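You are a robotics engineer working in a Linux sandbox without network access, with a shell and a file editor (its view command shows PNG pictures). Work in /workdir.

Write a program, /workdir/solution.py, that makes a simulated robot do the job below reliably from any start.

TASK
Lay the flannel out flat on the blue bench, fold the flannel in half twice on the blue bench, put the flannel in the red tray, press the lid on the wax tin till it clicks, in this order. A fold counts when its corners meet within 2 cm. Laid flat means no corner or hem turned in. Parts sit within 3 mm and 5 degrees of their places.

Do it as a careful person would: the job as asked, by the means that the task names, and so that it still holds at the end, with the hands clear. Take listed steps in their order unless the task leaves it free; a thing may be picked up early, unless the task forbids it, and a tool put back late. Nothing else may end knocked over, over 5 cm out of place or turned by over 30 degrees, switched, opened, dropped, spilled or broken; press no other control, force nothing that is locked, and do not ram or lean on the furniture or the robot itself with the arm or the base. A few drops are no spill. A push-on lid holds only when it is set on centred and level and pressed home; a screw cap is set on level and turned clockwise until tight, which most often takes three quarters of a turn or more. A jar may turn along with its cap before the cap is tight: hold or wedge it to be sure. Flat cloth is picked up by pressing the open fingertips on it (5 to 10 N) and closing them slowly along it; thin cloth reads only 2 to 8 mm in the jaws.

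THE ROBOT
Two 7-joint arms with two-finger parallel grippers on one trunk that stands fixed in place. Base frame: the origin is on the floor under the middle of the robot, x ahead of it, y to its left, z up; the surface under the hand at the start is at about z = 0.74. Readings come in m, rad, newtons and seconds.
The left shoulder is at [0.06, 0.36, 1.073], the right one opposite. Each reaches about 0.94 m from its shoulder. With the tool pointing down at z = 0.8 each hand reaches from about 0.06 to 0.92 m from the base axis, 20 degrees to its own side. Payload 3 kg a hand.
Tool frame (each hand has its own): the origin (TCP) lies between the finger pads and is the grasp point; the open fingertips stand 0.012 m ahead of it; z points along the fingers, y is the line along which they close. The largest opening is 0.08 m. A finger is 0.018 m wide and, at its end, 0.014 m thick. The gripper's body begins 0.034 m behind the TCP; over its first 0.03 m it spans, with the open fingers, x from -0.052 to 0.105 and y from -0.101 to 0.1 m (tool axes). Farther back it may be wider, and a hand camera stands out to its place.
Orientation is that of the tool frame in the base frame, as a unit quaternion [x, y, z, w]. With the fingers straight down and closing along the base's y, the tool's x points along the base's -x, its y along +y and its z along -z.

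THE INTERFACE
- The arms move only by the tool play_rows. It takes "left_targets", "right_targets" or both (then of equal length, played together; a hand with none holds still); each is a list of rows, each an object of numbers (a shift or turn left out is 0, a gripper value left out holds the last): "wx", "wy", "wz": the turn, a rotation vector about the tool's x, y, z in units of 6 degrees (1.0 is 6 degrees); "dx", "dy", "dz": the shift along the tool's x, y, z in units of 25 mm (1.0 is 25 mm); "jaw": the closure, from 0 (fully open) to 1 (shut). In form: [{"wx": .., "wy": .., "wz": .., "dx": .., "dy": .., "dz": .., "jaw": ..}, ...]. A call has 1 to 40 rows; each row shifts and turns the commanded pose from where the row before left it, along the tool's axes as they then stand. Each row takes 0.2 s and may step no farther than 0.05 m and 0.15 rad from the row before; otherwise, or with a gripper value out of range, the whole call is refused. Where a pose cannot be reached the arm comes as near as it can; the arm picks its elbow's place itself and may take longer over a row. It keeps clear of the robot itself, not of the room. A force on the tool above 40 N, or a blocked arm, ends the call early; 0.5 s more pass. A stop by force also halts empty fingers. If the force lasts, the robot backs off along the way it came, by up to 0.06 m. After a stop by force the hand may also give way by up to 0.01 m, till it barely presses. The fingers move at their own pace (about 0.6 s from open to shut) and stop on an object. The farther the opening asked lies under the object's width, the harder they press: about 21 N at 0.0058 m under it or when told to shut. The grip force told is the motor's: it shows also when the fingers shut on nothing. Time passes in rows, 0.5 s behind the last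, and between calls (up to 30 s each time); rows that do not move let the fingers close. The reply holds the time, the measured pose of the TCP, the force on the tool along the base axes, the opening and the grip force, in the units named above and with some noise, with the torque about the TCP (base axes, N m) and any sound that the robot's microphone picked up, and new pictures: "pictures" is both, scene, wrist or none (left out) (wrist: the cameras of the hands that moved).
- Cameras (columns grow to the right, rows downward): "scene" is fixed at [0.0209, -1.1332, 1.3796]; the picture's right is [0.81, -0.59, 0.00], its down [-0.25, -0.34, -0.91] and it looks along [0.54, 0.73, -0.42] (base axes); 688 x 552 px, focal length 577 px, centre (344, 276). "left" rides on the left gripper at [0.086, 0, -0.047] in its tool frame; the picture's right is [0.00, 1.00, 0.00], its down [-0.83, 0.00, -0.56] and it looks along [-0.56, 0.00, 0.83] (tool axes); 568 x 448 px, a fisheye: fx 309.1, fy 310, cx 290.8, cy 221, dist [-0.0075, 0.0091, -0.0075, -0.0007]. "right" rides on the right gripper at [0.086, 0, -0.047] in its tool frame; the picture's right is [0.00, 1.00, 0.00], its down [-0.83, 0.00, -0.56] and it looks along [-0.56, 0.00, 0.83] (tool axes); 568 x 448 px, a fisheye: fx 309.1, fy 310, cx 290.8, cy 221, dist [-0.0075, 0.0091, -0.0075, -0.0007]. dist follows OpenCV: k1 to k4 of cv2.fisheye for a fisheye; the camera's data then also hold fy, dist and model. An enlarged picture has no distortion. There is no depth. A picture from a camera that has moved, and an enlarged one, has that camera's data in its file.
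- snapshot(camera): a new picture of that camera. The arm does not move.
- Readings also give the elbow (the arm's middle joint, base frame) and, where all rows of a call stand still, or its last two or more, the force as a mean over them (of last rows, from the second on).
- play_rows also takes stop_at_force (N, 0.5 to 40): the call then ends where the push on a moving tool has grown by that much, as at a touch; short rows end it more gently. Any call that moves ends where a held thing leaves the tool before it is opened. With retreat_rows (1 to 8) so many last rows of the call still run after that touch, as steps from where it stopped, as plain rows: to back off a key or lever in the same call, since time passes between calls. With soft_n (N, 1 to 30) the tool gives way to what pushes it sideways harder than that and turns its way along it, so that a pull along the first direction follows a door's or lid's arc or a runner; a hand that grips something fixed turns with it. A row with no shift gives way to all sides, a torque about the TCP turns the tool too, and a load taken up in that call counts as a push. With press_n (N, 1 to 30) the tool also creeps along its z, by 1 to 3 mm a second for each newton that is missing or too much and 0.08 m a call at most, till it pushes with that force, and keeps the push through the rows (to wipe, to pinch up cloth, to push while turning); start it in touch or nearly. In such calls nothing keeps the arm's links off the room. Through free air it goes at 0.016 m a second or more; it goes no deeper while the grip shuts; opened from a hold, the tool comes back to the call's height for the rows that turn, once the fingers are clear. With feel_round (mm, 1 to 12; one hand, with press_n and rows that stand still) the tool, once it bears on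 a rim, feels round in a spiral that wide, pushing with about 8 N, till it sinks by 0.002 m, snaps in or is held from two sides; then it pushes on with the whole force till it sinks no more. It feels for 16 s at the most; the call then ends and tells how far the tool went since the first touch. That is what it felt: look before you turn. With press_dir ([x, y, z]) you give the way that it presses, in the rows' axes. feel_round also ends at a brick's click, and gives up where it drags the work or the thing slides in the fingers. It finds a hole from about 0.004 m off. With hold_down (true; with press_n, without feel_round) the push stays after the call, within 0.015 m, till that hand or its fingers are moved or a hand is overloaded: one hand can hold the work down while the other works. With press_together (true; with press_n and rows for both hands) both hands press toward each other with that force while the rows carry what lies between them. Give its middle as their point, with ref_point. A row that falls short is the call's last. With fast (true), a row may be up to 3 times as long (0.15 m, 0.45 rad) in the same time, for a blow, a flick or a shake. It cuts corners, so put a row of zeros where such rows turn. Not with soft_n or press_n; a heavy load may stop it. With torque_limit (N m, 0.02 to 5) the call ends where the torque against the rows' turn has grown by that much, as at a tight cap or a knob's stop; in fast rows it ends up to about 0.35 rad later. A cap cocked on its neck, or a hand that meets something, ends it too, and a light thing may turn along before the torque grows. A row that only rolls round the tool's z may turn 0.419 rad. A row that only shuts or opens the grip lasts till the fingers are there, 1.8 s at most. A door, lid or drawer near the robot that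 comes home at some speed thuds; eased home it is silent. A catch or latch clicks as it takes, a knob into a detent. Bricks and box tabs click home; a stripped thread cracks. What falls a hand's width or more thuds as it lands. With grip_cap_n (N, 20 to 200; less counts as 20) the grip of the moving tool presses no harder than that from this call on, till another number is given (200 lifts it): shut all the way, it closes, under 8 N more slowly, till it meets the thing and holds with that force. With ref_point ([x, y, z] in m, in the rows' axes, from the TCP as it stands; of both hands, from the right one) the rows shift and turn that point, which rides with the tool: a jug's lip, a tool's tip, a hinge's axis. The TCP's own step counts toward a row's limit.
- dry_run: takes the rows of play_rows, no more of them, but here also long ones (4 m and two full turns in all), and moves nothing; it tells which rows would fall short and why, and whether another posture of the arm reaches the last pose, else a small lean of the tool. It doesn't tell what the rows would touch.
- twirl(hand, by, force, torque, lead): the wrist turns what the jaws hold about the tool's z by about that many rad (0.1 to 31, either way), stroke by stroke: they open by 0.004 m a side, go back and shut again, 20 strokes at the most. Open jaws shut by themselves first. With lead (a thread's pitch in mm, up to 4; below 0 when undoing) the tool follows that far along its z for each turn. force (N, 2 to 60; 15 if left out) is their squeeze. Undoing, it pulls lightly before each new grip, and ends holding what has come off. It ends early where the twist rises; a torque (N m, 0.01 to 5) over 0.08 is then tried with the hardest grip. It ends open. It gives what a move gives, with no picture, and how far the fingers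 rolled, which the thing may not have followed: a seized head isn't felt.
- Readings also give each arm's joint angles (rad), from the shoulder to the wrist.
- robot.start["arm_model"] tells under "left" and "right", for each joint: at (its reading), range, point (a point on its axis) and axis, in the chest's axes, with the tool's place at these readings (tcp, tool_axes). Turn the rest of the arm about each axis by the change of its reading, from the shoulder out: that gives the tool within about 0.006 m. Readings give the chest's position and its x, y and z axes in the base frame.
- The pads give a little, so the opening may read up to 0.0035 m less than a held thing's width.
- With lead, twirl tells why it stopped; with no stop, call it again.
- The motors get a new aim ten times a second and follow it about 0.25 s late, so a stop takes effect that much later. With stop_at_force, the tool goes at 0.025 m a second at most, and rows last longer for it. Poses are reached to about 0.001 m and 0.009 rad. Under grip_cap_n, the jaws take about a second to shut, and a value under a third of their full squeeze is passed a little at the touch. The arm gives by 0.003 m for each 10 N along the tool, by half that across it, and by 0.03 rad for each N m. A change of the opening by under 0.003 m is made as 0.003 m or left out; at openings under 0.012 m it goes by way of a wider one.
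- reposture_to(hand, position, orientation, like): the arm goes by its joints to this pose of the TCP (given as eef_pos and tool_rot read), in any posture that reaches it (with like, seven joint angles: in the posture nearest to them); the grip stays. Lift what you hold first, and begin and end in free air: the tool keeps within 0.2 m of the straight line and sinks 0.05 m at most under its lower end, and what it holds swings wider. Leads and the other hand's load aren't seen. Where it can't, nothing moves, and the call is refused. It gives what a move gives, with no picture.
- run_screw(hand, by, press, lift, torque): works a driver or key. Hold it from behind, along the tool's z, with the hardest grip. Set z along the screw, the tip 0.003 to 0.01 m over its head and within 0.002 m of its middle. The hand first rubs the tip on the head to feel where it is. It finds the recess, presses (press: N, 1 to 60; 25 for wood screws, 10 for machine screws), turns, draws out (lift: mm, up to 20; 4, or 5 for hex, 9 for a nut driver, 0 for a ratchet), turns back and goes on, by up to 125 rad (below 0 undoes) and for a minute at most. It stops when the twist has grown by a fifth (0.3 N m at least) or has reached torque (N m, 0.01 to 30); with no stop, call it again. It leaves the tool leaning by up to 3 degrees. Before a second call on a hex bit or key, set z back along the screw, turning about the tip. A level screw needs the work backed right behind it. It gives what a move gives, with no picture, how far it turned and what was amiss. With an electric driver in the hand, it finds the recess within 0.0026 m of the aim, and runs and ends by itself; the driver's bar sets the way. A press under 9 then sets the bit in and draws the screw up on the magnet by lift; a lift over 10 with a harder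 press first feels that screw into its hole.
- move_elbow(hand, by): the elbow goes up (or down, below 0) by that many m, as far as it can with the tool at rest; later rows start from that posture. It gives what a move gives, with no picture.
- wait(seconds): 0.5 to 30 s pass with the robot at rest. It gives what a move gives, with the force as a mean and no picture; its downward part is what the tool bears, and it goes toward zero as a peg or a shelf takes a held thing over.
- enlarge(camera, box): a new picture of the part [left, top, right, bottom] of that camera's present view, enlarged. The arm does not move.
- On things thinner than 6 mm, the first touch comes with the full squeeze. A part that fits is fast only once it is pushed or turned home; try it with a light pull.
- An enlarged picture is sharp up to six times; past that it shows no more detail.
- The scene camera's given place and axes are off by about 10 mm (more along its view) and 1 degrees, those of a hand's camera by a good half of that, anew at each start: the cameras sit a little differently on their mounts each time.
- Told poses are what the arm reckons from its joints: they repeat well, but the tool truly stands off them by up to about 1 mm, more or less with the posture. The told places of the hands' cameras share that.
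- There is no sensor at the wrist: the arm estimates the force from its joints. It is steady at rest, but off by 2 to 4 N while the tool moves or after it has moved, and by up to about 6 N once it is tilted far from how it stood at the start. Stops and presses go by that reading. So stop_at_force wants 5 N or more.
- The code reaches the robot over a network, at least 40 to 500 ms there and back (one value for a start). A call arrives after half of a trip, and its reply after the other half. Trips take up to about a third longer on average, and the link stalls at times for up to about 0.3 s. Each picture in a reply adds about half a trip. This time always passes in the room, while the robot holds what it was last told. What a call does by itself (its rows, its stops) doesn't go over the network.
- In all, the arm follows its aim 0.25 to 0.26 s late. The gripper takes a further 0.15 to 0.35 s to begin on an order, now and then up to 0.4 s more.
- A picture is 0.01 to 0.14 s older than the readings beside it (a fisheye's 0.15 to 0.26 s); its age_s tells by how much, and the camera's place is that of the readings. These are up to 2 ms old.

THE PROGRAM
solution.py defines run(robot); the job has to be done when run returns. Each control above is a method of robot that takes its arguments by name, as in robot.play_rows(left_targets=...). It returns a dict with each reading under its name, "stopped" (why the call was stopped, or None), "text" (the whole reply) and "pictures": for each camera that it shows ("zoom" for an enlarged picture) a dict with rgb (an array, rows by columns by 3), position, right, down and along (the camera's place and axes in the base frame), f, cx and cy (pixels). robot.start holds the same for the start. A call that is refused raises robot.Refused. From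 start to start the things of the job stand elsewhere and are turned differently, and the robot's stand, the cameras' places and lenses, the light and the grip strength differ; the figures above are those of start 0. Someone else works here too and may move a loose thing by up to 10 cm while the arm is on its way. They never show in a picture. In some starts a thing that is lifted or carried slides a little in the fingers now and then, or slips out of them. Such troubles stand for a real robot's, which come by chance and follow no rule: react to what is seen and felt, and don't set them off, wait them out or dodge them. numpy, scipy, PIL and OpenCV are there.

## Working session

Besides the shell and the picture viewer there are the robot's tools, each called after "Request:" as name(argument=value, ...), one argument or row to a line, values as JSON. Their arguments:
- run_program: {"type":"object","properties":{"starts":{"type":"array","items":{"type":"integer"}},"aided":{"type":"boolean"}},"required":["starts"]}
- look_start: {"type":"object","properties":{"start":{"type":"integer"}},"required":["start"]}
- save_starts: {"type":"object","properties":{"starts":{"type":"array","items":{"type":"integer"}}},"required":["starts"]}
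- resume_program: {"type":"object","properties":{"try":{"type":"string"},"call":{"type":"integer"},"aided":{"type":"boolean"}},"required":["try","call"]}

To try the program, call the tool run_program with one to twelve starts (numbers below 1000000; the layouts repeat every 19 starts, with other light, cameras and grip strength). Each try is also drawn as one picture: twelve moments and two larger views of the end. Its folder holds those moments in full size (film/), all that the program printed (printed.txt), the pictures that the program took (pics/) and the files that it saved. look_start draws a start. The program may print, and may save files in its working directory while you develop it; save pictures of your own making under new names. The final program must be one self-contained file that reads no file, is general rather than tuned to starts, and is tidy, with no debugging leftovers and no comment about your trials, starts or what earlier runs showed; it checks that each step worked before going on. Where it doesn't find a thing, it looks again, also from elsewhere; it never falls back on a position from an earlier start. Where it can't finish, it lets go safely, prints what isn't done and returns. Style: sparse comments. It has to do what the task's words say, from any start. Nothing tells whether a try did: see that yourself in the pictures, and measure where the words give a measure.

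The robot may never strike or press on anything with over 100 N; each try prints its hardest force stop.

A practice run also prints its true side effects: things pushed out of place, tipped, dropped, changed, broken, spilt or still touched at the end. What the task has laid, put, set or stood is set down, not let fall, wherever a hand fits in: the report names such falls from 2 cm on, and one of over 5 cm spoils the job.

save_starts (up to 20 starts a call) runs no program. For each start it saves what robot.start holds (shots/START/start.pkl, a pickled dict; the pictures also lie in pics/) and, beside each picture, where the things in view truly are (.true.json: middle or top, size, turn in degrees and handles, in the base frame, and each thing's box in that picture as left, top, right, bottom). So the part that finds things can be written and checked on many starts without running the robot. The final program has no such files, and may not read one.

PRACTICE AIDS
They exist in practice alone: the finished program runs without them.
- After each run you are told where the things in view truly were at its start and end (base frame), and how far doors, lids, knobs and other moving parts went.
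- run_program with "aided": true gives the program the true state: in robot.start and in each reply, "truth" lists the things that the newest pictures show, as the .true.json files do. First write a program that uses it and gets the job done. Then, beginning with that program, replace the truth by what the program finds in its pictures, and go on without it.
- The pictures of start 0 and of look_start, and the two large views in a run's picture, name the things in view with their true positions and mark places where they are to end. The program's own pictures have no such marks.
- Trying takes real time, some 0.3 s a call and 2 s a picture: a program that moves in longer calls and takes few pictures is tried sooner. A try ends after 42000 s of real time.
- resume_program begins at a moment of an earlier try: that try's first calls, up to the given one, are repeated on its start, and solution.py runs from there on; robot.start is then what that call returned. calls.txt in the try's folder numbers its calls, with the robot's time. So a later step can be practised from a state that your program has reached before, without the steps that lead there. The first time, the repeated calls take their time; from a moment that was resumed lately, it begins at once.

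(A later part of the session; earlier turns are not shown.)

```bash
cd /workdir; wc -l src/*; cat dev/build.sh; cat src/a_core*
```

```text
  333 src/a_core.py
  171 src/b_vis.py
  264 src/c_find.py
  239 src/d_plan.py
  613 src/e_job.py
  146 src/f_lid.py
   18 src/g_run.py
 1784 total
#!/bin/bash
cd /workdir; F=""; for n in "$@"; do F="$F dev/$n.py"; done; cat src/[a-g]_*.py $F > solution.py; python3 -m py_compile solution.py && wc -l solution.py
"""Spread a flannel, fold it twice, put it in the tray and press the lid on the wax tin."""
from contextlib import suppress
from functools import cached_property
from itertools import product

import cv2
import numpy as np
from scipy.ndimage import gaussian_filter1d, maximum_filter1d
from scipy.optimize import least_squares
from scipy.spatial.transform import Rotation
import time, pickle  # DBG
LOG = open('log.txt', 'a')  # DBG
def log(*a): print(*a, file=LOG, flush=True)  # DBG
np.set_printoptions(precision=4, suppress=True, linewidth=200, legacy='1.25')  # DBG

HANDS = ('left', 'right')
SIDE = {'left': 1, 'right': -1}
SHOULDER = {'left': np.array([0.06, 0.36, 1.073]), 'right': np.array([0.06, -0.36, 1.073])}

BENCH, BENCH_DEPTH = 0.74, 0.675
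TOUCH = BENCH + 0.014
HOVER, LOOK, HANG = 0.84, 1.08, 1.2
CLOTH = 0.33
PINCH, GATHER = 0.045, 0.021
TRAY_RIM, TRAY_FLOOR, TRAY_SIZE = 0.03, 0.004, 0.245
TIN_HEIGHT, TIN_RADIUS = 0.027, 0.026
LID_HEIGHT, LID_RADIUS, LID_RING = 0.012, 0.028, 0.019


class GiveUp(Exception):
    pass


class Mishap(Exception):
    """A step went wrong; the robot has to let go and look again."""


# ---------------------------------------------------------------- geometry

def norm(v):
    return np.linalg.norm(v, axis=-1)


def unit(v):
    v = np.asarray(v, float)
    return v / (norm(v)[..., None] + 1e-12)


def cross(a, b):
    return a[..., 0] * b[..., 1] - a[..., 1] * b[..., 0]


def heading(degrees):
    a = np.radians(degrees)
    return np.stack([np.cos(a), np.sin(a)], -1)


def bearing(v):
    return np.degrees(np.arctan2(v[..., 1], v[..., 0]))


def wrap(angle, period=360.0):
    return (angle + period / 2) % period - period / 2


def fit_line(points):
    """Middle, direction (from first to last) and scatter of points."""
    middle = points.mean(0)
    _, s, vt = np.linalg.svd(points - middle, full_matrices=False)
    return middle, vt[0] * np.sign(vt[0] @ (points[-1] - points[0])), s[1] / np.sqrt(len(points))


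def meet(a, b):
    return a[0] + a[1] * cross(b[0] - a[0], b[1]) / (cross(a[1], b[1]) + 1e-9)


def to_segment(p, a, b):
    t = np.clip(((p - a) * (b - a)).sum(-1) / (((b - a) ** 2).sum(-1) + 1e-12), 0, 1)
    return norm(p - a - t[..., None] * (b - a))


# ---------------------------------------------------------------- arms

def pose(xy, z, yaw, lean=0.0):
    """Fingers down, or leaning ahead; at yaw 0 they close along y with the camera on the robot's side."""
    return np.array([xy[0], xy[1], z, yaw, lean], float)


def attitude(p, splay):
    return Rotation.from_euler('YZY', [-p[4], p[3], 180 - splay], degrees=True)


def spare_reach(hand, xy, z, lean=0.0):
    """How much farther the wrist could go from the shoulder, or toward it."""
    pointing = np.array([np.sin(np.radians(lean)), 0, -np.cos(np.radians(lean))])
    v = np.concatenate([xy, np.full(xy.shape[:-1] + (1,), z)], -1) - 0.207 * pointing - SHOULDER[hand]
    along = v @ pointing
    stretch = np.hypot(norm(v - along[..., None] * pointing) - 0.088, along)
    return np.minimum(0.715 - stretch, (stretch - 0.195) / 3)


def easy_yaw(hand, xy):
    """The yaw in the middle of the wrist's range."""
    return bearing(xy - SHOULDER[hand][:2]) - 45 * SIDE[hand]


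def yaw_ok(hand, p):
    return abs(p[3] - easy_yaw(hand, p[:2])) <= 145


def leaning(hand, p):
    """The pose, leaning as far as the arm needs to reach it; less is allowed near the bench."""
    leans = np.outer(np.arange(0, np.interp(p[2] - TOUCH, [0.01, 0.04, 0.13], [1, 21, 41]), 2), [1, -1]).ravel()
    return np.r_[p[:4], max(leans, key=lambda lean: min(spare_reach(hand, p[:2], p[2], lean), 0.015))]


def body_gap(a, b):
    """The gap between two grippers' bodies and cameras, seen from above."""
    def boxes(p):
        x, y = -heading(p[3]), heading(p[3] + 90)
        return [p[:2] + np.array([u * x + v * y for u in us for v in (-w, w)])
                for us, w in (((-0.052, 0.04), 0.102), ((0.0, 0.11), 0.04))]
    axes = heading(np.array([a[3], a[3] + 90, b[3], b[3] + 90])).T
    return min(np.maximum((p @ axes).min(0) - (q @ axes).max(0), (q @ axes).min(0) - (p @ axes).max(0)).max()
               for p in boxes(a) for q in boxes(b))


def arm_gap(left, right):
    """The least distance from one hand to the other arm, seen from above; below 0 where the arms cross."""
    def beside(hand, shoulder, other):
        behind = ((other - hand) * unit(other - shoulder)).sum(-1)
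        return to_segment(hand, shoulder, other) - 0.012 * np.clip(behind / 0.04, 0, 1)

    sl, sr = (SHOULDER[h][:2] for h in HANDS)
    gap = np.minimum(beside(left, sr, right), beside(right, sl, left))
    return np.where((cross(right - sr, left - sr) > 0) | (cross(left - sl, right - sl) < 0), gap, -gap)


class Pair:
    """Two hands as one frame: middle, turn (0: the left hand lies along +y), span and each hand's yaw in it."""

    def __init__(self, middle, turn, span, yaws):
        self.middle, self.turn, self.span, self.yaws = np.array(middle[:2], float), turn, span, np.array(yaws, float)

    @classmethod
    def of(cls, left, right):
        turn = wrap(bearing(left[:2] - right[:2]) - 90)
        return cls((left[:2] + right[:2]) / 2, turn, norm(left[:2] - right[:2]), [left[3] - turn, right[3] - turn])

    def but(self, **changes):
        return Pair(**{**vars(self), **changes})

    def slack(self):
        """How much cloth the two pinches draw from between the hands."""
        return GATHER * np.abs(np.cos(np.radians(self.yaws))).sum()

    def gap(self):
        return body_gap(*self.at(0).values())

    def like(self, other):
        return all(norm(a[:2] - b[:2]) < 0.02 and abs(a[3] - b[3]) < 20 for a, b in zip(self.at(0).values(), other.at(0).values()))

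    def toward(self, other, share):
        return Pair(**{k: v + (vars(other)[k] - v) * share for k, v in vars(self).items()})

    def at(self, z):
        return {h: pose(self.middle + SIDE[h] * self.span / 2 * heading(self.turn + 90), z, self.turn + yaw)
                for h, yaw in zip(HANDS, self.yaws)}

    def clear(self):
        left, right = self.at(0).values()
        return self.gap() > 0.01 and arm_gap(left[:2], right[:2]) > 0.128 and yaw_ok('left', left) and yaw_ok('right', right)

    def sweep(self, other, z, other_z):
        """Poses on the way to another pair."""
        turns = np.abs(other.turn - self.turn + np.r_[0, other.yaws - self.yaws])
        shifts = [norm(a[:3] - b[:3]) for a, b in zip(self.at(z).values(), other.at(other_z).values())]
        n = int(max(turns.max() / 8, max(shifts) / 0.043)) + 1
        return [self.toward(other, k / n).at(z + (other_z - z) * k / n) for k in range(1, n + 1)]


class Arms:
    def __init__(self, robot):
        self.robot = robot
        self.state = dict(robot.start)
        self.clicked = False
        # Tilts both hands toward their cameras, which keeps the wrists apart over a narrow span.
        self.splay = 0.0
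        self.count = 0  # DBG

    def call(self, name, **arguments):
        t = time.time()  # DBG
        try:
            reply = getattr(self.robot, name)(**arguments)
        except self.robot.Refused as refusal:
            log('REFUSED', name, refusal)  # DBG
            raise Mishap(f'a move was refused ({refusal})') from None
        self.state.update(reply)
        self.clicked |= any(sound in reply['text'] for sound in ('heard: snap', 'heard: click'))
        self.count += 1  # DBG
        s = self.state  # DBG
        log(f"#{self.count} {name} t={s['t']} real={time.time() - t:.1f} stop={str(reply.get('stopped'))[:150]}", *[f"{h[0]}:{self.pose(h)} F{s[h + '_contact_force']} w{s[h + '_grip_width']} g{s[h + '_gripper_force']}" for h in HANDS], *[np.round(s[h + '_joint angles'], 1) for h in HANDS if reply['pictures'] or name == 'reposture_to'])  # DBG
        max(s[h + '_contact_force'][2] for h in HANDS) > 3.5 and min(self.place(h)[2] for h in HANDS) < 0.775 and log('    TORQUE', *[s[h + '_ft_torque'] for h in HANDS])  # DBG
        [log('    TRUE', o['own_corners'], o['lies_open'], o['top_z']) for o in reply.get('truth') or [] if o['name'] == 'flannel' and reply['pictures']]  # DBG
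        [log('    TEXT', l[:300]) for l in reply['text'].splitlines() if any(w in l for w in ('sound', 'click', 'thud', 'heard', 'felt', 'short', 'slid'))]  # DBG
        self.truth = {**getattr(self, 'truth', {}), **{o['name']: o for o in reply.get('truth') or []}}  # DBG
        return reply

    def place(self, hand):
        return np.array(self.state[hand + '_eef_pos'], float)

    def rotation(self, hand):
        return Rotation.from_quat(self.state[hand + '_tool_rot'])

    def width(self, hand):
        return self.state[hand + '_grip_width']

    def force(self, hand):
        return np.array(self.state[hand + '_contact_force'], float)

    def pose(self, hand):
        upright = self.rotation(hand) * Rotation.from_euler('y', self.splay, degrees=True)
        pointing = upright.apply([0, 0, 1])
        lean = np.degrees(np.arctan2(pointing[0], -pointing[2]))
        closing = (Rotation.from_euler('y', lean, degrees=True) * upright).apply([0, 1, 0])
        easy = easy_yaw(hand, self.place(hand)[:2])
        return np.r_[self.place(hand), wrap(bearing(closing) - 90 - easy) + easy, lean]

    def above(self, hand, z):
        """The hand's pose, raised to z if it is lower."""
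        p = self.pose(hand)
        return np.r_[p[:2], max(p[2], z), p[3:]]

    def pair(self):
        return Pair.of(*map(self.pose, HANDS))

    def height(self):
        return np.mean([self.place(h)[2] for h in HANDS])

    def rows(self, path, step=0.047, twist=8.3):
        """Rows for each hand along a list of {hand: pose}."""
        last = {h: self.pose(h) for h in path[0]}
        at = {h: (self.place(h), self.rotation(h)) for h in last}
        rows = {h: [] for h in last}
        for goal in path:
            n = max(max(norm(goal[h][:3] - last[h][:3]) / step, norm(goal[h][3:] - last[h][3:]) / twist) for h in last)
            n = max(1, int(np.ceil(n)))
            for h in last:
                for k in range(1, n + 1):
                    p = last[h] + (goal[h] - last[h]) * k / n
                    back = at[h][1].inv()
                    shift = back.apply(p[:3] - at[h][0]) / 0.025
                    turn = (back * attitude(p, self.splay)).as_rotvec(degrees=True) / 6
                    turn *= min(1, 1.03 * twist / 6 / (norm(turn) + 1e-9))
                    rows[h].append(dict(zip(('dx', 'dy', 'dz', 'wx', 'wy', 'wz'), map(float, (*shift, *turn)))))
                    at[h] = (p[:3], at[h][1] * Rotation.from_rotvec(turn * 6, degrees=True))
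            last = goal
        return rows

    def play(self, rows, pictures=None, **options):
        n = len(next(iter(rows.values())))
        for first in range(0, n, 40):
            if pictures and first + 40 >= n:
                options['pictures'] = pictures
            reply = self.call('play_rows', **{h + '_targets': r[first:first + 40] for h, r in rows.items()}, **options)
            if reply['stopped']:
                break
        return reply

    def move(self, *path, step=0.047, opening=None, rest=0, **options):
        """Goes along a list of {hand: pose}; the reply counts as stopped where the hands fell short."""
        rows = self.rows([{h: leaning(h, p) for h, p in goal.items()} for goal in path], step)
        for r in rows.values():
            r += [dict(dx=0.0) for _ in range(rest)]
            if opening is not None:
                r[0]['jaw'] = closure(opening)
        reply = self.play(rows, **options)
        if not reply['stopped'] and max(norm(self.place(h) - p[:3]) for h, p in path[-1].items()) > 0.015:
            reply = {**reply, 'stopped': 'an arm fell short'}
        return reply

    def can(self, *path):
        """Whether the arms would get along a path."""
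        path = path[::-(len(path) // 36 + 1)][::-1]
        rows = self.rows([{h: leaning(h, p) for h, p in goal.items()} for goal in path], 1.0, 170)
        reply = self.robot.dry_run(**{h + '_targets': r for h, r in rows.items()})
        self.count += 1  # DBG
        log(f'#{self.count} dry', len(path), reply['text'][:230].replace('\n', ' | '))  # DBG
        return 'fall short' not in reply['text']

    def elbows_out(self):
        """Turns the shoulders outward, which keeps the forearms apart; the hands stay where they are."""
        for hand in HANDS:
            angles = np.array(self.state[hand + '_joint angles'], float)
            turn = -SIDE[hand] * np.radians(bearing(self.place(hand) - SHOULDER[hand])) - 0.8 - angles[0]
            if abs(turn) > 0.3:
                with suppress(Mishap):
                    self.call('reposture_to', hand=hand, like=(angles + [turn, 0, -turn, 0, 0, 0, 0]).tolist(),
                              position=self.place(hand).tolist(), orientation=self.rotation(hand).as_quat().tolist())

    def part(self):
        """Moves the hands away from each other, one at a time, the one that reaches farther first."""
        for hand in sorted(HANDS, key=lambda h: -norm(self.place(h) - SHOULDER[h])):
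            outward = heading(bearing(self.place(hand) - SHOULDER[hand]) + 100 * SIDE[hand])
            self.move({hand: self.pose(hand) + np.r_[0.04 * outward, 0.03, 0, 0]})

    def stay(self, hands, rows, **options):
        return self.play({h: [dict(dx=0.0)] * rows for h in hands}, **options)

    def jaws(self, hands, opening, **options):
        return self.play({h: [dict(jaw=closure(opening))] for h in hands}, **options)

    def jaws_beside(self, hands, opening, side, step=0.005):
        """Opens or shuts the jaws while the finger on one side stays where it is."""
        n = int(max(abs(opening - self.width(h)) for h in hands) / step) + 1
        rows = {}
        for h in hands:
            shift = np.sign(self.rotation(h).apply([0, 1, 0])[:2] @ side) * (self.width(h) - max(opening, 0.004)) / 2
            openings = np.r_[np.linspace(self.width(h), opening, n + 1)[1:], opening]
            rows[h] = [dict(jaw=closure(o), dy=float(shift / n / 0.025 * (k > 0))) for k, o in enumerate(openings)]
        return self.play(rows, grip_cap_n=200)

    def slide(self, places, force):
        """Slides pressed fingertips to new places."""
        shifts = {h: np.r_[p[:2] - self.place(h)[:2], 0] for h, p in places.items()}
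        n = int(max(map(norm, shifts.values())) / 0.005)
        if n:
            steps = {h: self.rotation(h).inv().apply(shift) / 0.025 / n for h, shift in shifts.items()}
            self.play({h: [dict(dx=float(d[0]), dy=float(d[1]))] * n for h, d in steps.items()}, press_n=force)


def closure(opening):
    return float(np.clip(1 - opening / 0.08, 0, 1))
```

```bash
cd /workdir; cat src/b_vis* src/c_find*
```

```text
# ---------------------------------------------------------------- cameras

class View:
    """A hand camera's picture with its lens; mount corrects the told place (shift, turn) in the camera's axes."""

    def __init__(self, picture, hand, mount=None):
        self.rgb = np.ascontiguousarray(picture['rgb'])
        self.hand = hand
        self.k = np.array(picture['dist']) if picture.get('model') == 'fisheye' else None
        self.f = np.array([picture['f'], picture.get('fy', picture['f'])])
        self.c = np.array([picture['cx'], picture['cy']])
        self.above_fingers = self.c[1] + 0.29 * self.f[1]
        self.told_place = np.array(picture['position'], float)
        self.told_axes = Rotation.from_matrix(np.c_[picture['right'], picture['down'], picture['along']]).as_matrix()
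        self.correct(np.zeros(6) if mount is None else mount)

    def correct(self, mount):
        self.place = self.told_place + self.told_axes @ mount[:3]
        self.axes = self.told_axes @ Rotation.from_rotvec(mount[3:6]).as_matrix()

    def bend(self, t):
        t2 = t * t
        return t * (1 + t2 * (self.k[0] + t2 * (self.k[1] + t2 * (self.k[2] + t2 * self.k[3]))))

    def project(self, points):
        q = (np.asarray(points, float) - self.place) @ self.axes
        if self.k is None:
            scale = 1 / np.maximum(q[..., 2], 1e-6)
        else:
            r = np.hypot(q[..., 0], q[..., 1]) + 1e-12
            t = np.arctan2(r, q[..., 2])
            scale = np.where(t < 1.3, self.bend(t), 9.0) / r
        return q[..., :2] * scale[..., None] * self.f + self.c

    def rays(self, pixels):
        n = (np.asarray(pixels, float) - self.c) / self.f
        r = norm(n) + 1e-12
        t = np.arctan(r) if self.k is None else r.copy()
        for _ in range(0 if self.k is None else 4):
            t += r - self.bend(t)
        return np.concatenate([n * (np.sin(t) / r)[..., None], np.cos(t)[..., None]], -1) @ self.axes.T

    def sample(self, image, xy, z):
        uv = self.project(np.dstack([xy, np.full(xy.shape[:2], z)])).astype(np.float32)
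        return cv2.remap(image, uv[..., 0], uv[..., 1], cv2.INTER_LINEAR)

    def hit(self, pixels, z):
        d = self.rays(pixels)
        return self.place + d * ((z - self.place[2]) / np.minimum(d[..., 2], -1e-3))[..., None]


class Grid:
    """A level raster over the bench; rows run along x, columns along y."""

    def __init__(self, low, high, step):
        self.low, self.step = np.array(low, float), step
        self.shape = tuple(np.ceil((np.array(high) - self.low) / step).astype(int))
        self.xy = self.low + np.stack(np.mgrid[:self.shape[0], :self.shape[1]], -1) * step

    def at(self, cells):
        return self.low + np.asarray(cells, float)[..., ::-1] * self.step

    def cell(self, xy):
        return ((np.asarray(xy, float)[..., :2] - self.low) / self.step)[..., ::-1]

    def read(self, image, xy):
        c = np.rint(self.cell(xy)).astype(int)
        return image[np.clip(c[..., 1], 0, self.shape[0] - 1), np.clip(c[..., 0], 0, self.shape[1] - 1)]

    def warp(self, view, z, *images, lowest=None):
        """The images as seen from above on the level z, and where they cover the raster."""
        uv = view.project(np.dstack([self.xy, np.full(self.shape, z)])).astype(np.float32)
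        h, w = view.rgb.shape[:2]
        seen = (uv[..., 0] > 1) & (uv[..., 0] < w - 2) & (uv[..., 1] > 1) & (uv[..., 1] < (lowest or h - 2))
        return (*(cv2.remap(image, uv[..., 0], uv[..., 1], cv2.INTER_LINEAR) for image in images), seen)


def tones(view, sigma):
    """Yellowness and redness, both nearly independent of the brightness."""
    r, g, b = cv2.split(blur(view.rgb, sigma) + 6)
    return ((r + g) / 2 - b) / ((r + g) / 2 + b), (r - g) / (r + g)


def disc(radius):
    return cv2.getStructuringElement(cv2.MORPH_ELLIPSE, (2 * int(radius) + 1,) * 2)


def grow(mask, radius):
    return cv2.dilate(mask.astype(np.uint8), disc(radius)) > 0


def shrink(mask, radius):
    return cv2.erode(mask.astype(np.uint8), disc(radius)) > 0


def largest(mask):
    n, labels, stats, _ = cv2.connectedComponentsWithStats(mask.astype(np.uint8), connectivity=4)
    return labels == 1 + np.argmax(stats[1:, 4]) if n > 1 else np.zeros(mask.shape, bool)


def blur(image, sigma):
    return cv2.GaussianBlur(image.astype(np.float32), (0, 0), sigma)


def local_mean(image, mask, sigma):
    return blur(image * mask, sigma) / (blur(mask, sigma) + 1e-6)


def grain(view, grid, z):
    """The bench's fine mottling as seen from above, and where it is to be seen."""
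    yellow, red = tones(view, 1.5)
    blue = ((yellow < -0.045) & (red < 0.02) & (view.rgb.max(2) > 45)).astype(np.float32)
    light, blue, seen = grid.warp(view, z, np.log(view.rgb.astype(np.float32).sum(2) + 10), blue)
    ok = shrink((blue > 0.99) & seen, 4).astype(np.float32)
    return np.clip((local_mean(light, ok, 1.0) - local_mean(light, ok, 5)) * ok, -0.03, 0.03), ok


def match_grain(views, grid, z, reach):
    """Rows of (view, other view, likeness, pixel, other pixel) for patches of the bench that two views share."""
    maps = [grain(v, grid, z) for v in views]
    half, found = 20, []
    edge = half + reach
    cover = [cv2.blur(ok, (2 * half + 1,) * 2) for _, ok in maps]
    spots = [(i, j) for i in range(edge, grid.shape[0] - edge, 26) for j in range(edge, grid.shape[1] - edge, 26)]
    for a, b in ((a, b) for a in range(len(views)) for b in range(a)):
        for i, j in spots:
            if min(cover[a][i, j], cover[b][i, j]) < 0.85:
                continue
            score = cv2.matchTemplate(maps[b][0][i - edge:i + edge + 1, j - edge:j + edge + 1],
                                      maps[a][0][i - half:i + half + 1, j - half:j + half + 1], cv2.TM_CCOEFF_NORMED)
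            _, best, _, (u, v) = cv2.minMaxLoc(score)
            if best < 0.3 or not (0 < u < 2 * reach and 0 < v < 2 * reach):
                continue
            du, dv = ((p - m) / (2 * (2 * best - p - m) + 1e-9) for m, p in
                      ((score[v, u - 1], score[v, u + 1]), (score[v - 1, u], score[v + 1, u])))
            here, there = grid.at([[j, i], [j + u + du - reach, i + v + dv - reach]])
            found.append((a, b, best, *views[a].project([*here, z]), *views[b].project([*there, z])))
    return np.array(found).reshape(-1, 7)


def calibrate(views):
    """The mounts of both hand cameras, from how their views of the bench's grain fit together."""
    grid = Grid([0.2, -0.8], [1.05, 0.6], 0.002)
    spread = np.array(([0.005] * 3 + [0.01] * 3) * 2)
    x = np.zeros(12)

    def mount(x):
        mounts = dict(zip(HANDS, (x * spread).reshape(2, 6)))
        for v in views:
            v.correct(mounts[v.hand])
        return mounts

    def gaps(x):
        mount(x)
        out = np.zeros((len(pairs), 2))
        for n, v in enumerate(views):
            for side, sign in ((0, 1), (1, -1)):
                pick = pairs[:, side] == n
                out[pick] += sign * v.hit(pairs[pick, 3 + 2 * side:5 + 2 * side], BENCH)[:, :2]
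        return out * pairs[:, 2:3]

    for reach, scale in ((20, 0.003), (8, 0.001), (3, 0.0006)):
        mount(x)
        pairs = match_grain(views, grid, BENCH, reach)
        if len(pairs) < 30:
            break
        x = least_squares(lambda x: np.r_[gaps(x).ravel() / scale, 0.6 * x], x, loss='cauchy').x
    log('CAL', len(pairs), (norm(gaps(x)) < 0.001).sum(), repr(x * spread))  # DBG
    return mount(x)


# ---------------------------------------------------------------- finding things

def around(image, radius, n=16):
    """The image's values on a circle round each cell."""
    size = image.shape[::-1]
    return np.array([cv2.warpAffine(image, np.float32([[1, 0, -u], [0, 1, -v]]), size, borderMode=cv2.BORDER_REPLICATE)
                     for u, v in radius * heading(np.arange(n) * 360 / n)])


def best_cell(score, grid, seen, radius):
    score = np.where(shrink(seen, radius / grid.step), blur(score, 0.8), -1)
    _, best, _, cell = cv2.minMaxLoc(score)
    return grid.at(cell), best


def spot_lid(view, grid, z):
    """The place of the lid's pale ring on the level z, and how well it shows."""
    light, seen = grid.warp(view, z, np.log(view.rgb[..., 0].astype(np.float32) + 20))
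    inner, ring, outer = (around(light, (LID_RING + d) / grid.step) for d in (-0.006, 0, 0.0055))
    return best_cell(np.sort(ring - np.maximum(inner, outer), 0)[3:9].mean(0), grid, seen, 0.012)


def spot_tin(view, grid, z):
    """The place of the amber wax on the level z, and how well it shows."""
    yellow, seen = grid.warp(view, z, tones(view, 0.6)[0])
    yellow = np.clip(yellow, -0.05, 0.25)
    inner, outer = (around(yellow, (TIN_RADIUS + d) / grid.step) for d in (-0.007, 0.006))
    step = np.minimum(inner, np.minimum(inner.min(0), yellow) + 0.05) - outer
    return best_cell(np.sort(step, 0)[3:9].mean(0), grid, seen, 0.025)


def tray_evidence(views, grid):
    """Positive where the views show red on the level of the tray's rim, negative where they show the bench."""
    red, blue = np.zeros((2,) + grid.shape, np.float32)
    for view in views:
        yellowness, redness = tones(view, 0.7)
        r, g, b = cv2.split(view.rgb.astype(np.float32))
        masks = (redness > 0.12) & (g - b < 0.3 * (r - g)) & (r > 40), (yellowness < -0.03) & (redness < 0.02) & (b > 45)
        *masks, seen = grid.warp(view, BENCH + TRAY_RIM, *np.float32(masks), lowest=view.above_fingers)
        red, blue = np.maximum(red, masks[0] * seen), np.maximum(blue, masks[1] * seen)
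    return red * (1 - blue) - 0.5 * blue


def find_tray(evidence, grid):
    """The square that takes in most evidence: middle, turn and the share of it seen red."""
    side = round(TRAY_SIZE / grid.step) | 1

    def fit(turn):
        square = cv2.warpAffine(np.pad(np.ones((side, side), np.float32), side // 4),
                                cv2.getRotationMatrix2D((side // 2 + side // 4,) * 2, turn, 1), (side + side // 4 * 2,) * 2)
        _, best, _, cell = cv2.minMaxLoc(cv2.filter2D(evidence, -1, square, borderType=cv2.BORDER_CONSTANT))
        return best / side ** 2 - 2e-5 * abs(turn), tuple(grid.at(cell)), turn

    turn = max(map(fit, range(-42, 46, 6)))[2]
    share, middle, turn = max(map(fit, range(turn - 3, turn + 4)))
    log('TRAY %.2f' % share, np.array(middle), turn)  # DBG
    return np.array(middle), turn, share


def near_edge(*looks):
    """The x of the bench's near edge: the straight border that shows in the same place in every look."""
    grid = Grid([0.15, -0.6], [0.55, 0.3], 0.002)
    profiles = []
    for views in looks:
        steps = []
        for view in views:
            light, seen = grid.warp(view, BENCH, np.log(view.rgb.astype(np.float32) + 15))
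            step = np.zeros(grid.shape)
            step[2:-2] = np.abs(light[4:] - light[:-4]).mean(2)
            steps.append(np.ma.array(step, mask=~shrink(seen, 3)))
        steps = np.ma.concatenate(steps, 1)
        profiles.append(np.where(steps.count(1) > 100, np.ma.median(steps, 1).filled(0), 0))
    profile = np.min(profiles, 0)
    strong = np.flatnonzero((profile > 0.6 * profile.max()) & (profile == maximum_filter1d(profile, 9)))
    log('EDGE', profile.max(), np.max(np.where(abs(np.arange(len(profile)) - strong[-1]) > 8, profile, 0)))  # DBG
    return grid.low[0] + strong[-1] * grid.step + 0.008


def cloth_share(view):
    """For each pixel, how far it is flannel: 0.5 on the outline."""
    yellow, red = tones(view, 0.6)
    sure = largest((yellow > 0.33) & (red < 0.2))
    n, labels = cv2.connectedComponents(shrink((yellow > 0.14) & (red < 0.2), 1).astype(np.uint8), connectivity=4)
    core = (np.bincount(labels[sure], minlength=n) > 30)[labels] & (labels > 0)
    if core.sum() < 50:
        return np.zeros(yellow.shape, np.float32)
    _, g, b = cv2.split(blur(view.rgb, 0.6))
    inner, near = shrink(core, 1), grow(core, 4)
    high, low = (local_mean(g - b, mask, 4) for mask in (inner, ~near))
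    return np.maximum(np.clip((g - b - low) / np.maximum(high - low, 15), 0, 1) * near, inner).astype(np.float32)


def outline(mask, grid):
    """The mask's outer border as points 1 mm apart, anticlockwise seen from above."""
    found = cv2.findContours(mask.astype(np.uint8), cv2.RETR_EXTERNAL, cv2.CHAIN_APPROX_NONE)[0]
    p = gaussian_filter1d(grid.at(max(found, key=len)[:, 0]), 1.0, axis=0, mode='wrap')
    if cross(p, np.roll(p, -1, 0)).sum() < 0:
        p = p[::-1]
    p = np.vstack([p, p[:1]])
    s = np.r_[0, np.cumsum(norm(np.diff(p, axis=0)))]
    t = np.arange(0, s[-1], 0.001)
    return np.c_[np.interp(t, s, p[:, 0]), np.interp(t, s, p[:, 1])]


class Tip:
    """A convex point of an outline; arms run back and ahead from it."""

    def __init__(self, line, index):
        n = len(line)
        back, ahead = (fit_line(line[(index + way * np.arange(3, 20)) % n]) for way in (-1, 1))
        self.index = index
        self.arms = {-1: back[1], 1: ahead[1]}
        self.angle = np.degrees(np.arccos(np.clip(back[1] @ ahead[1], -1, 1)))
        self.point = meet(back, ahead) if 40 < self.angle < 140 else line[index]
        self.blunt = norm(line[(index + np.arange(-4, 5)) % n] - self.point).min()
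        self.wavy = max(back[2], ahead[2])
        self.square = 78 < self.angle < 106 and self.blunt < 0.003 and self.wavy < 0.00045


class Cloth:
    """The flannel's footprint: what all the views that cover a spot show as flannel."""

    def __init__(self, views, z, tin=None):
        self.z, self.views = z, views
        self.shares = shares = [cloth_share(v) for v in views]
        spots = np.vstack([v.hit(np.argwhere(s > 0.5)[::23, ::-1], z)[:, :2] for v, s in zip(views, shares)])
        spots = spots[norm(spots - [0.6, -0.1]) < 0.8]
        self.area, self.whole = 0.0, False
        if len(spots) < 20:
            return
        self.grid = Grid(spots.min(0) - 0.03, spots.max(0) + 0.03, 0.001)
        share, covered = np.ones(self.grid.shape, np.float32), np.zeros(self.grid.shape, bool)
        for view, s in zip(views, shares):
            s, seen = self.grid.warp(view, z, s, lowest=view.above_fingers)
            share = np.where(seen, np.minimum(share, s), share)
            covered |= seen
        if tin is not None:
            # The wax has the flannel's colour.
            tops = [v.hit(v.project([*tin, BENCH + TIN_HEIGHT]), z)[:2] for v in views]
            share[np.max([to_segment(self.grid.xy, tin, top) for top in tops], 0) < TIN_RADIUS + 0.002] = 0
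        self.mask = largest((share > 0.5) & covered)
        self.area = self.mask.sum() * 1e-6
        if self.area < 0.003:
            return
        self.whole = not (grow(self.mask, 2) & ~covered).any()
        self.middle = self.grid.xy[self.mask].mean(0)
        self.depth = cv2.distanceTransform(self.mask.astype(np.uint8), cv2.DIST_L2, 3) * 0.001
        self.line = line = outline(self.mask, self.grid)
        a, b = line - np.roll(line, 9, 0), np.roll(line, -9, 0) - line
        self.along = unit(a + b)
        self.bend = gaussian_filter1d(np.arctan2(cross(a, b), (a * b).sum(1)), 1.0, mode='wrap')
        peaks = (self.bend > 0.6) & (self.bend == maximum_filter1d(self.bend, 13, mode='wrap'))
        self.tips = [Tip(line, i) for i in np.flatnonzero(peaks)]

    @cached_property
    def heights(self):
        """For each point of the outline, the height at which the textures of two views agree best."""
        grid = Grid(self.grid.low, self.grid.xy[-1, -1], 0.0015)
        lights = [np.log(v.rgb[..., :2].sum(2, dtype=np.float32) + 20) for v in self.views]
        levels, likeness = np.arange(0, 0.05, 0.00125), []
        for z in levels:
            maps = [v.sample(light, grid.xy, BENCH + z) for v, light in zip(self.views, lights)]
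            a, b = (np.clip(blur(m, 0.6) - blur(m, 3), -0.02, 0.02) for m in maps)
            likeness.append(blur(a * b, 4) / np.sqrt(blur(a * a, 4) * blur(b * b, 4) + 1e-12))
        return np.minimum(grid.read(levels[np.argmax(likeness, 0)], self.line), 0.03)

    def height_near(self, spot):
        away = norm(self.line - spot)
        return self.heights[away < away.min() + 0.025].mean()

    def still_there(self, views, margin):
        """Whether newer views still show flannel all over the footprint."""
        for view in views:
            yellow, seen = self.grid.warp(view, self.z, tones(view, 1.0)[0], lowest=view.above_fingers)
            bare = (self.depth > margin) & seen & (yellow < 0)
            bare.sum() > 50 and log('BARE', bare.sum())  # DBG
            if bare.sum() > 800:
                return False
        return True

    def hem(self, tip, way):
        """How many mm the outline runs on from a tip without a sharp turn."""
        ahead = (tip.index + way * np.arange(14, 380)) % len(self.line)
        heads = self.along[ahead] * way
        so_far = unit(self.line[ahead] - tip.point)
        off = (heads * so_far).sum(1) < np.cos(np.radians(32))
        off[:-8] &= off[8:]
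        return 14 + (int(np.argmax(off)) if off.any() else len(off))

    def under(self, p):
        """How far inside the outline both open fingertips come down."""
        return self.grid.read(self.depth, fingertips(p)).min()

    def quad(self):
        """The corners of the four straight sides that fit the outline best, and how far it strays from them."""
        box = cv2.boxPoints(cv2.minAreaRect((self.line * 1000).astype(np.float32))).astype(float) / 1000
        corners = box if cross(box[1] - box[0], box[2] - box[1]) > 0 else box[::-1]
        for _ in range(2):
            away = np.array([to_segment(self.line, a, b) for a, b in zip(corners, np.roll(corners, -1, 0))])
            plain = norm(self.line[:, None] - corners).min(1) > 0.012
            sides = [self.line[plain & (away.argmin(0) == k)] for k in range(4)]
            if min(map(len, sides)) < 20:
                return corners, 1.0
            lines = [fit_line(side) for side in sides]
            corners = np.array([meet(lines[k - 1], lines[k]) for k in range(4)])
        away = np.array([to_segment(self.line, a, b) for a, b in zip(corners, np.roll(corners, -1, 0))])
        return corners, away.min(0).max()

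    def curl(self, corner):
        """How far the cloth's corner falls short of where its hems point, and how high it stands."""
        k = norm(self.line - corner).argmin()
        hems = [fit_line(self.line[(k + way * np.arange(24, 65)) % len(self.line)]) for way in (-1, 1)]
        point, out = meet(*hems), -unit(hems[0][1] + hems[1][1])
        grid = Grid(corner - 0.03, corner + 0.03, 0.0005)
        slants, reaches = [], []
        for view, share in zip(self.views, self.shares):
            share, seen = grid.warp(view, self.z, share, lowest=view.above_fingers)
            if seen.all() and share.max() > 0.5:
                slants.append((point - view.place[:2]) @ out / (view.place[2] - self.z))
                reaches.append(((grid.xy - point) @ out)[largest(share > 0.5)].max())
        if len(slants) < 2 or np.ptp(slants) < 0.3:
            return norm(self.line - point).min(), 0.0
        height, reach = np.polyfit(slants, reaches, 1)
        return -reach, height


def fingertips(p):
    return p[:2] + np.outer([-1, 1], (PINCH / 2 + 0.003) * heading(p[3] + 90))


def arch_depth(view, p):
    """How far a hem seems to draw back between the fingers, which tells how high it arches."""
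    spots = p[:2] + np.arange(-0.04, 0.03, 0.001)[:, None, None] * heading(p[3]) + np.linspace(-0.045, 0.045, 31)[:, None] * heading(p[3] + 90)
    bare = 0.001 * np.cumprod(view.sample(tones(view, 1.0)[0], spots, BENCH + 0.003) < 0.2, 0).sum(0)
    log('ARCH', (40 - bare[::2] * 1e3).round().astype(int))  # DBG
    return bare[9:-9].max() - (bare[:10].min() + bare[-10:].min()) / 2


def fit_ring(view, image, rough, z, radius, edge):
    """The circle (x, y, radius) of a bright ring, or of a bright disc's edge, on the level z, or None."""
    rays = heading(np.arange(0, 360, 5.0))
    radii = radius + np.arange(-0.005, 0.005, 0.0001)
    circle = np.r_[rough, radius]
    for _ in range(2):
        spots = circle[:2] + radii[:, None] * rays[:, None]
        profile = view.sample(image, spots, z)
        strength = gaussian_filter1d(-profile if edge else profile, 5, axis=1, order=int(edge), mode='nearest')
        rim = spots[np.arange(len(rays)), strength.argmax(1)]
        circle = least_squares(lambda c: (norm(rim - c[:2]) - c[2]) / 0.0002, circle, loss='cauchy', x_scale=0.001).x
    scatter = np.median(abs(norm(rim - circle[:2]) - circle[2]))
    log('RING', circle, scatter.round(5))  # DBG
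    return circle if scatter < 0.0005 and abs(circle[2] - radius) < 0.003 else None


def find_lid(view, near, z, within=0.11):
    rough, score = spot_lid(view, Grid(near - within, near + within, 0.001), z)
    return fit_ring(view, view.rgb[..., 0].astype(np.float32), rough, z, LID_RING, False) if score > 0.06 else None


def find_tin(view, near, z, within=0.11):
    rough, score = spot_tin(view, Grid(near - within, near + within, 0.001), z)
    return fit_ring(view, tones(view, 0.6)[0], rough, z, TIN_RADIUS - 0.001, True) if score > 0.15 else None
```

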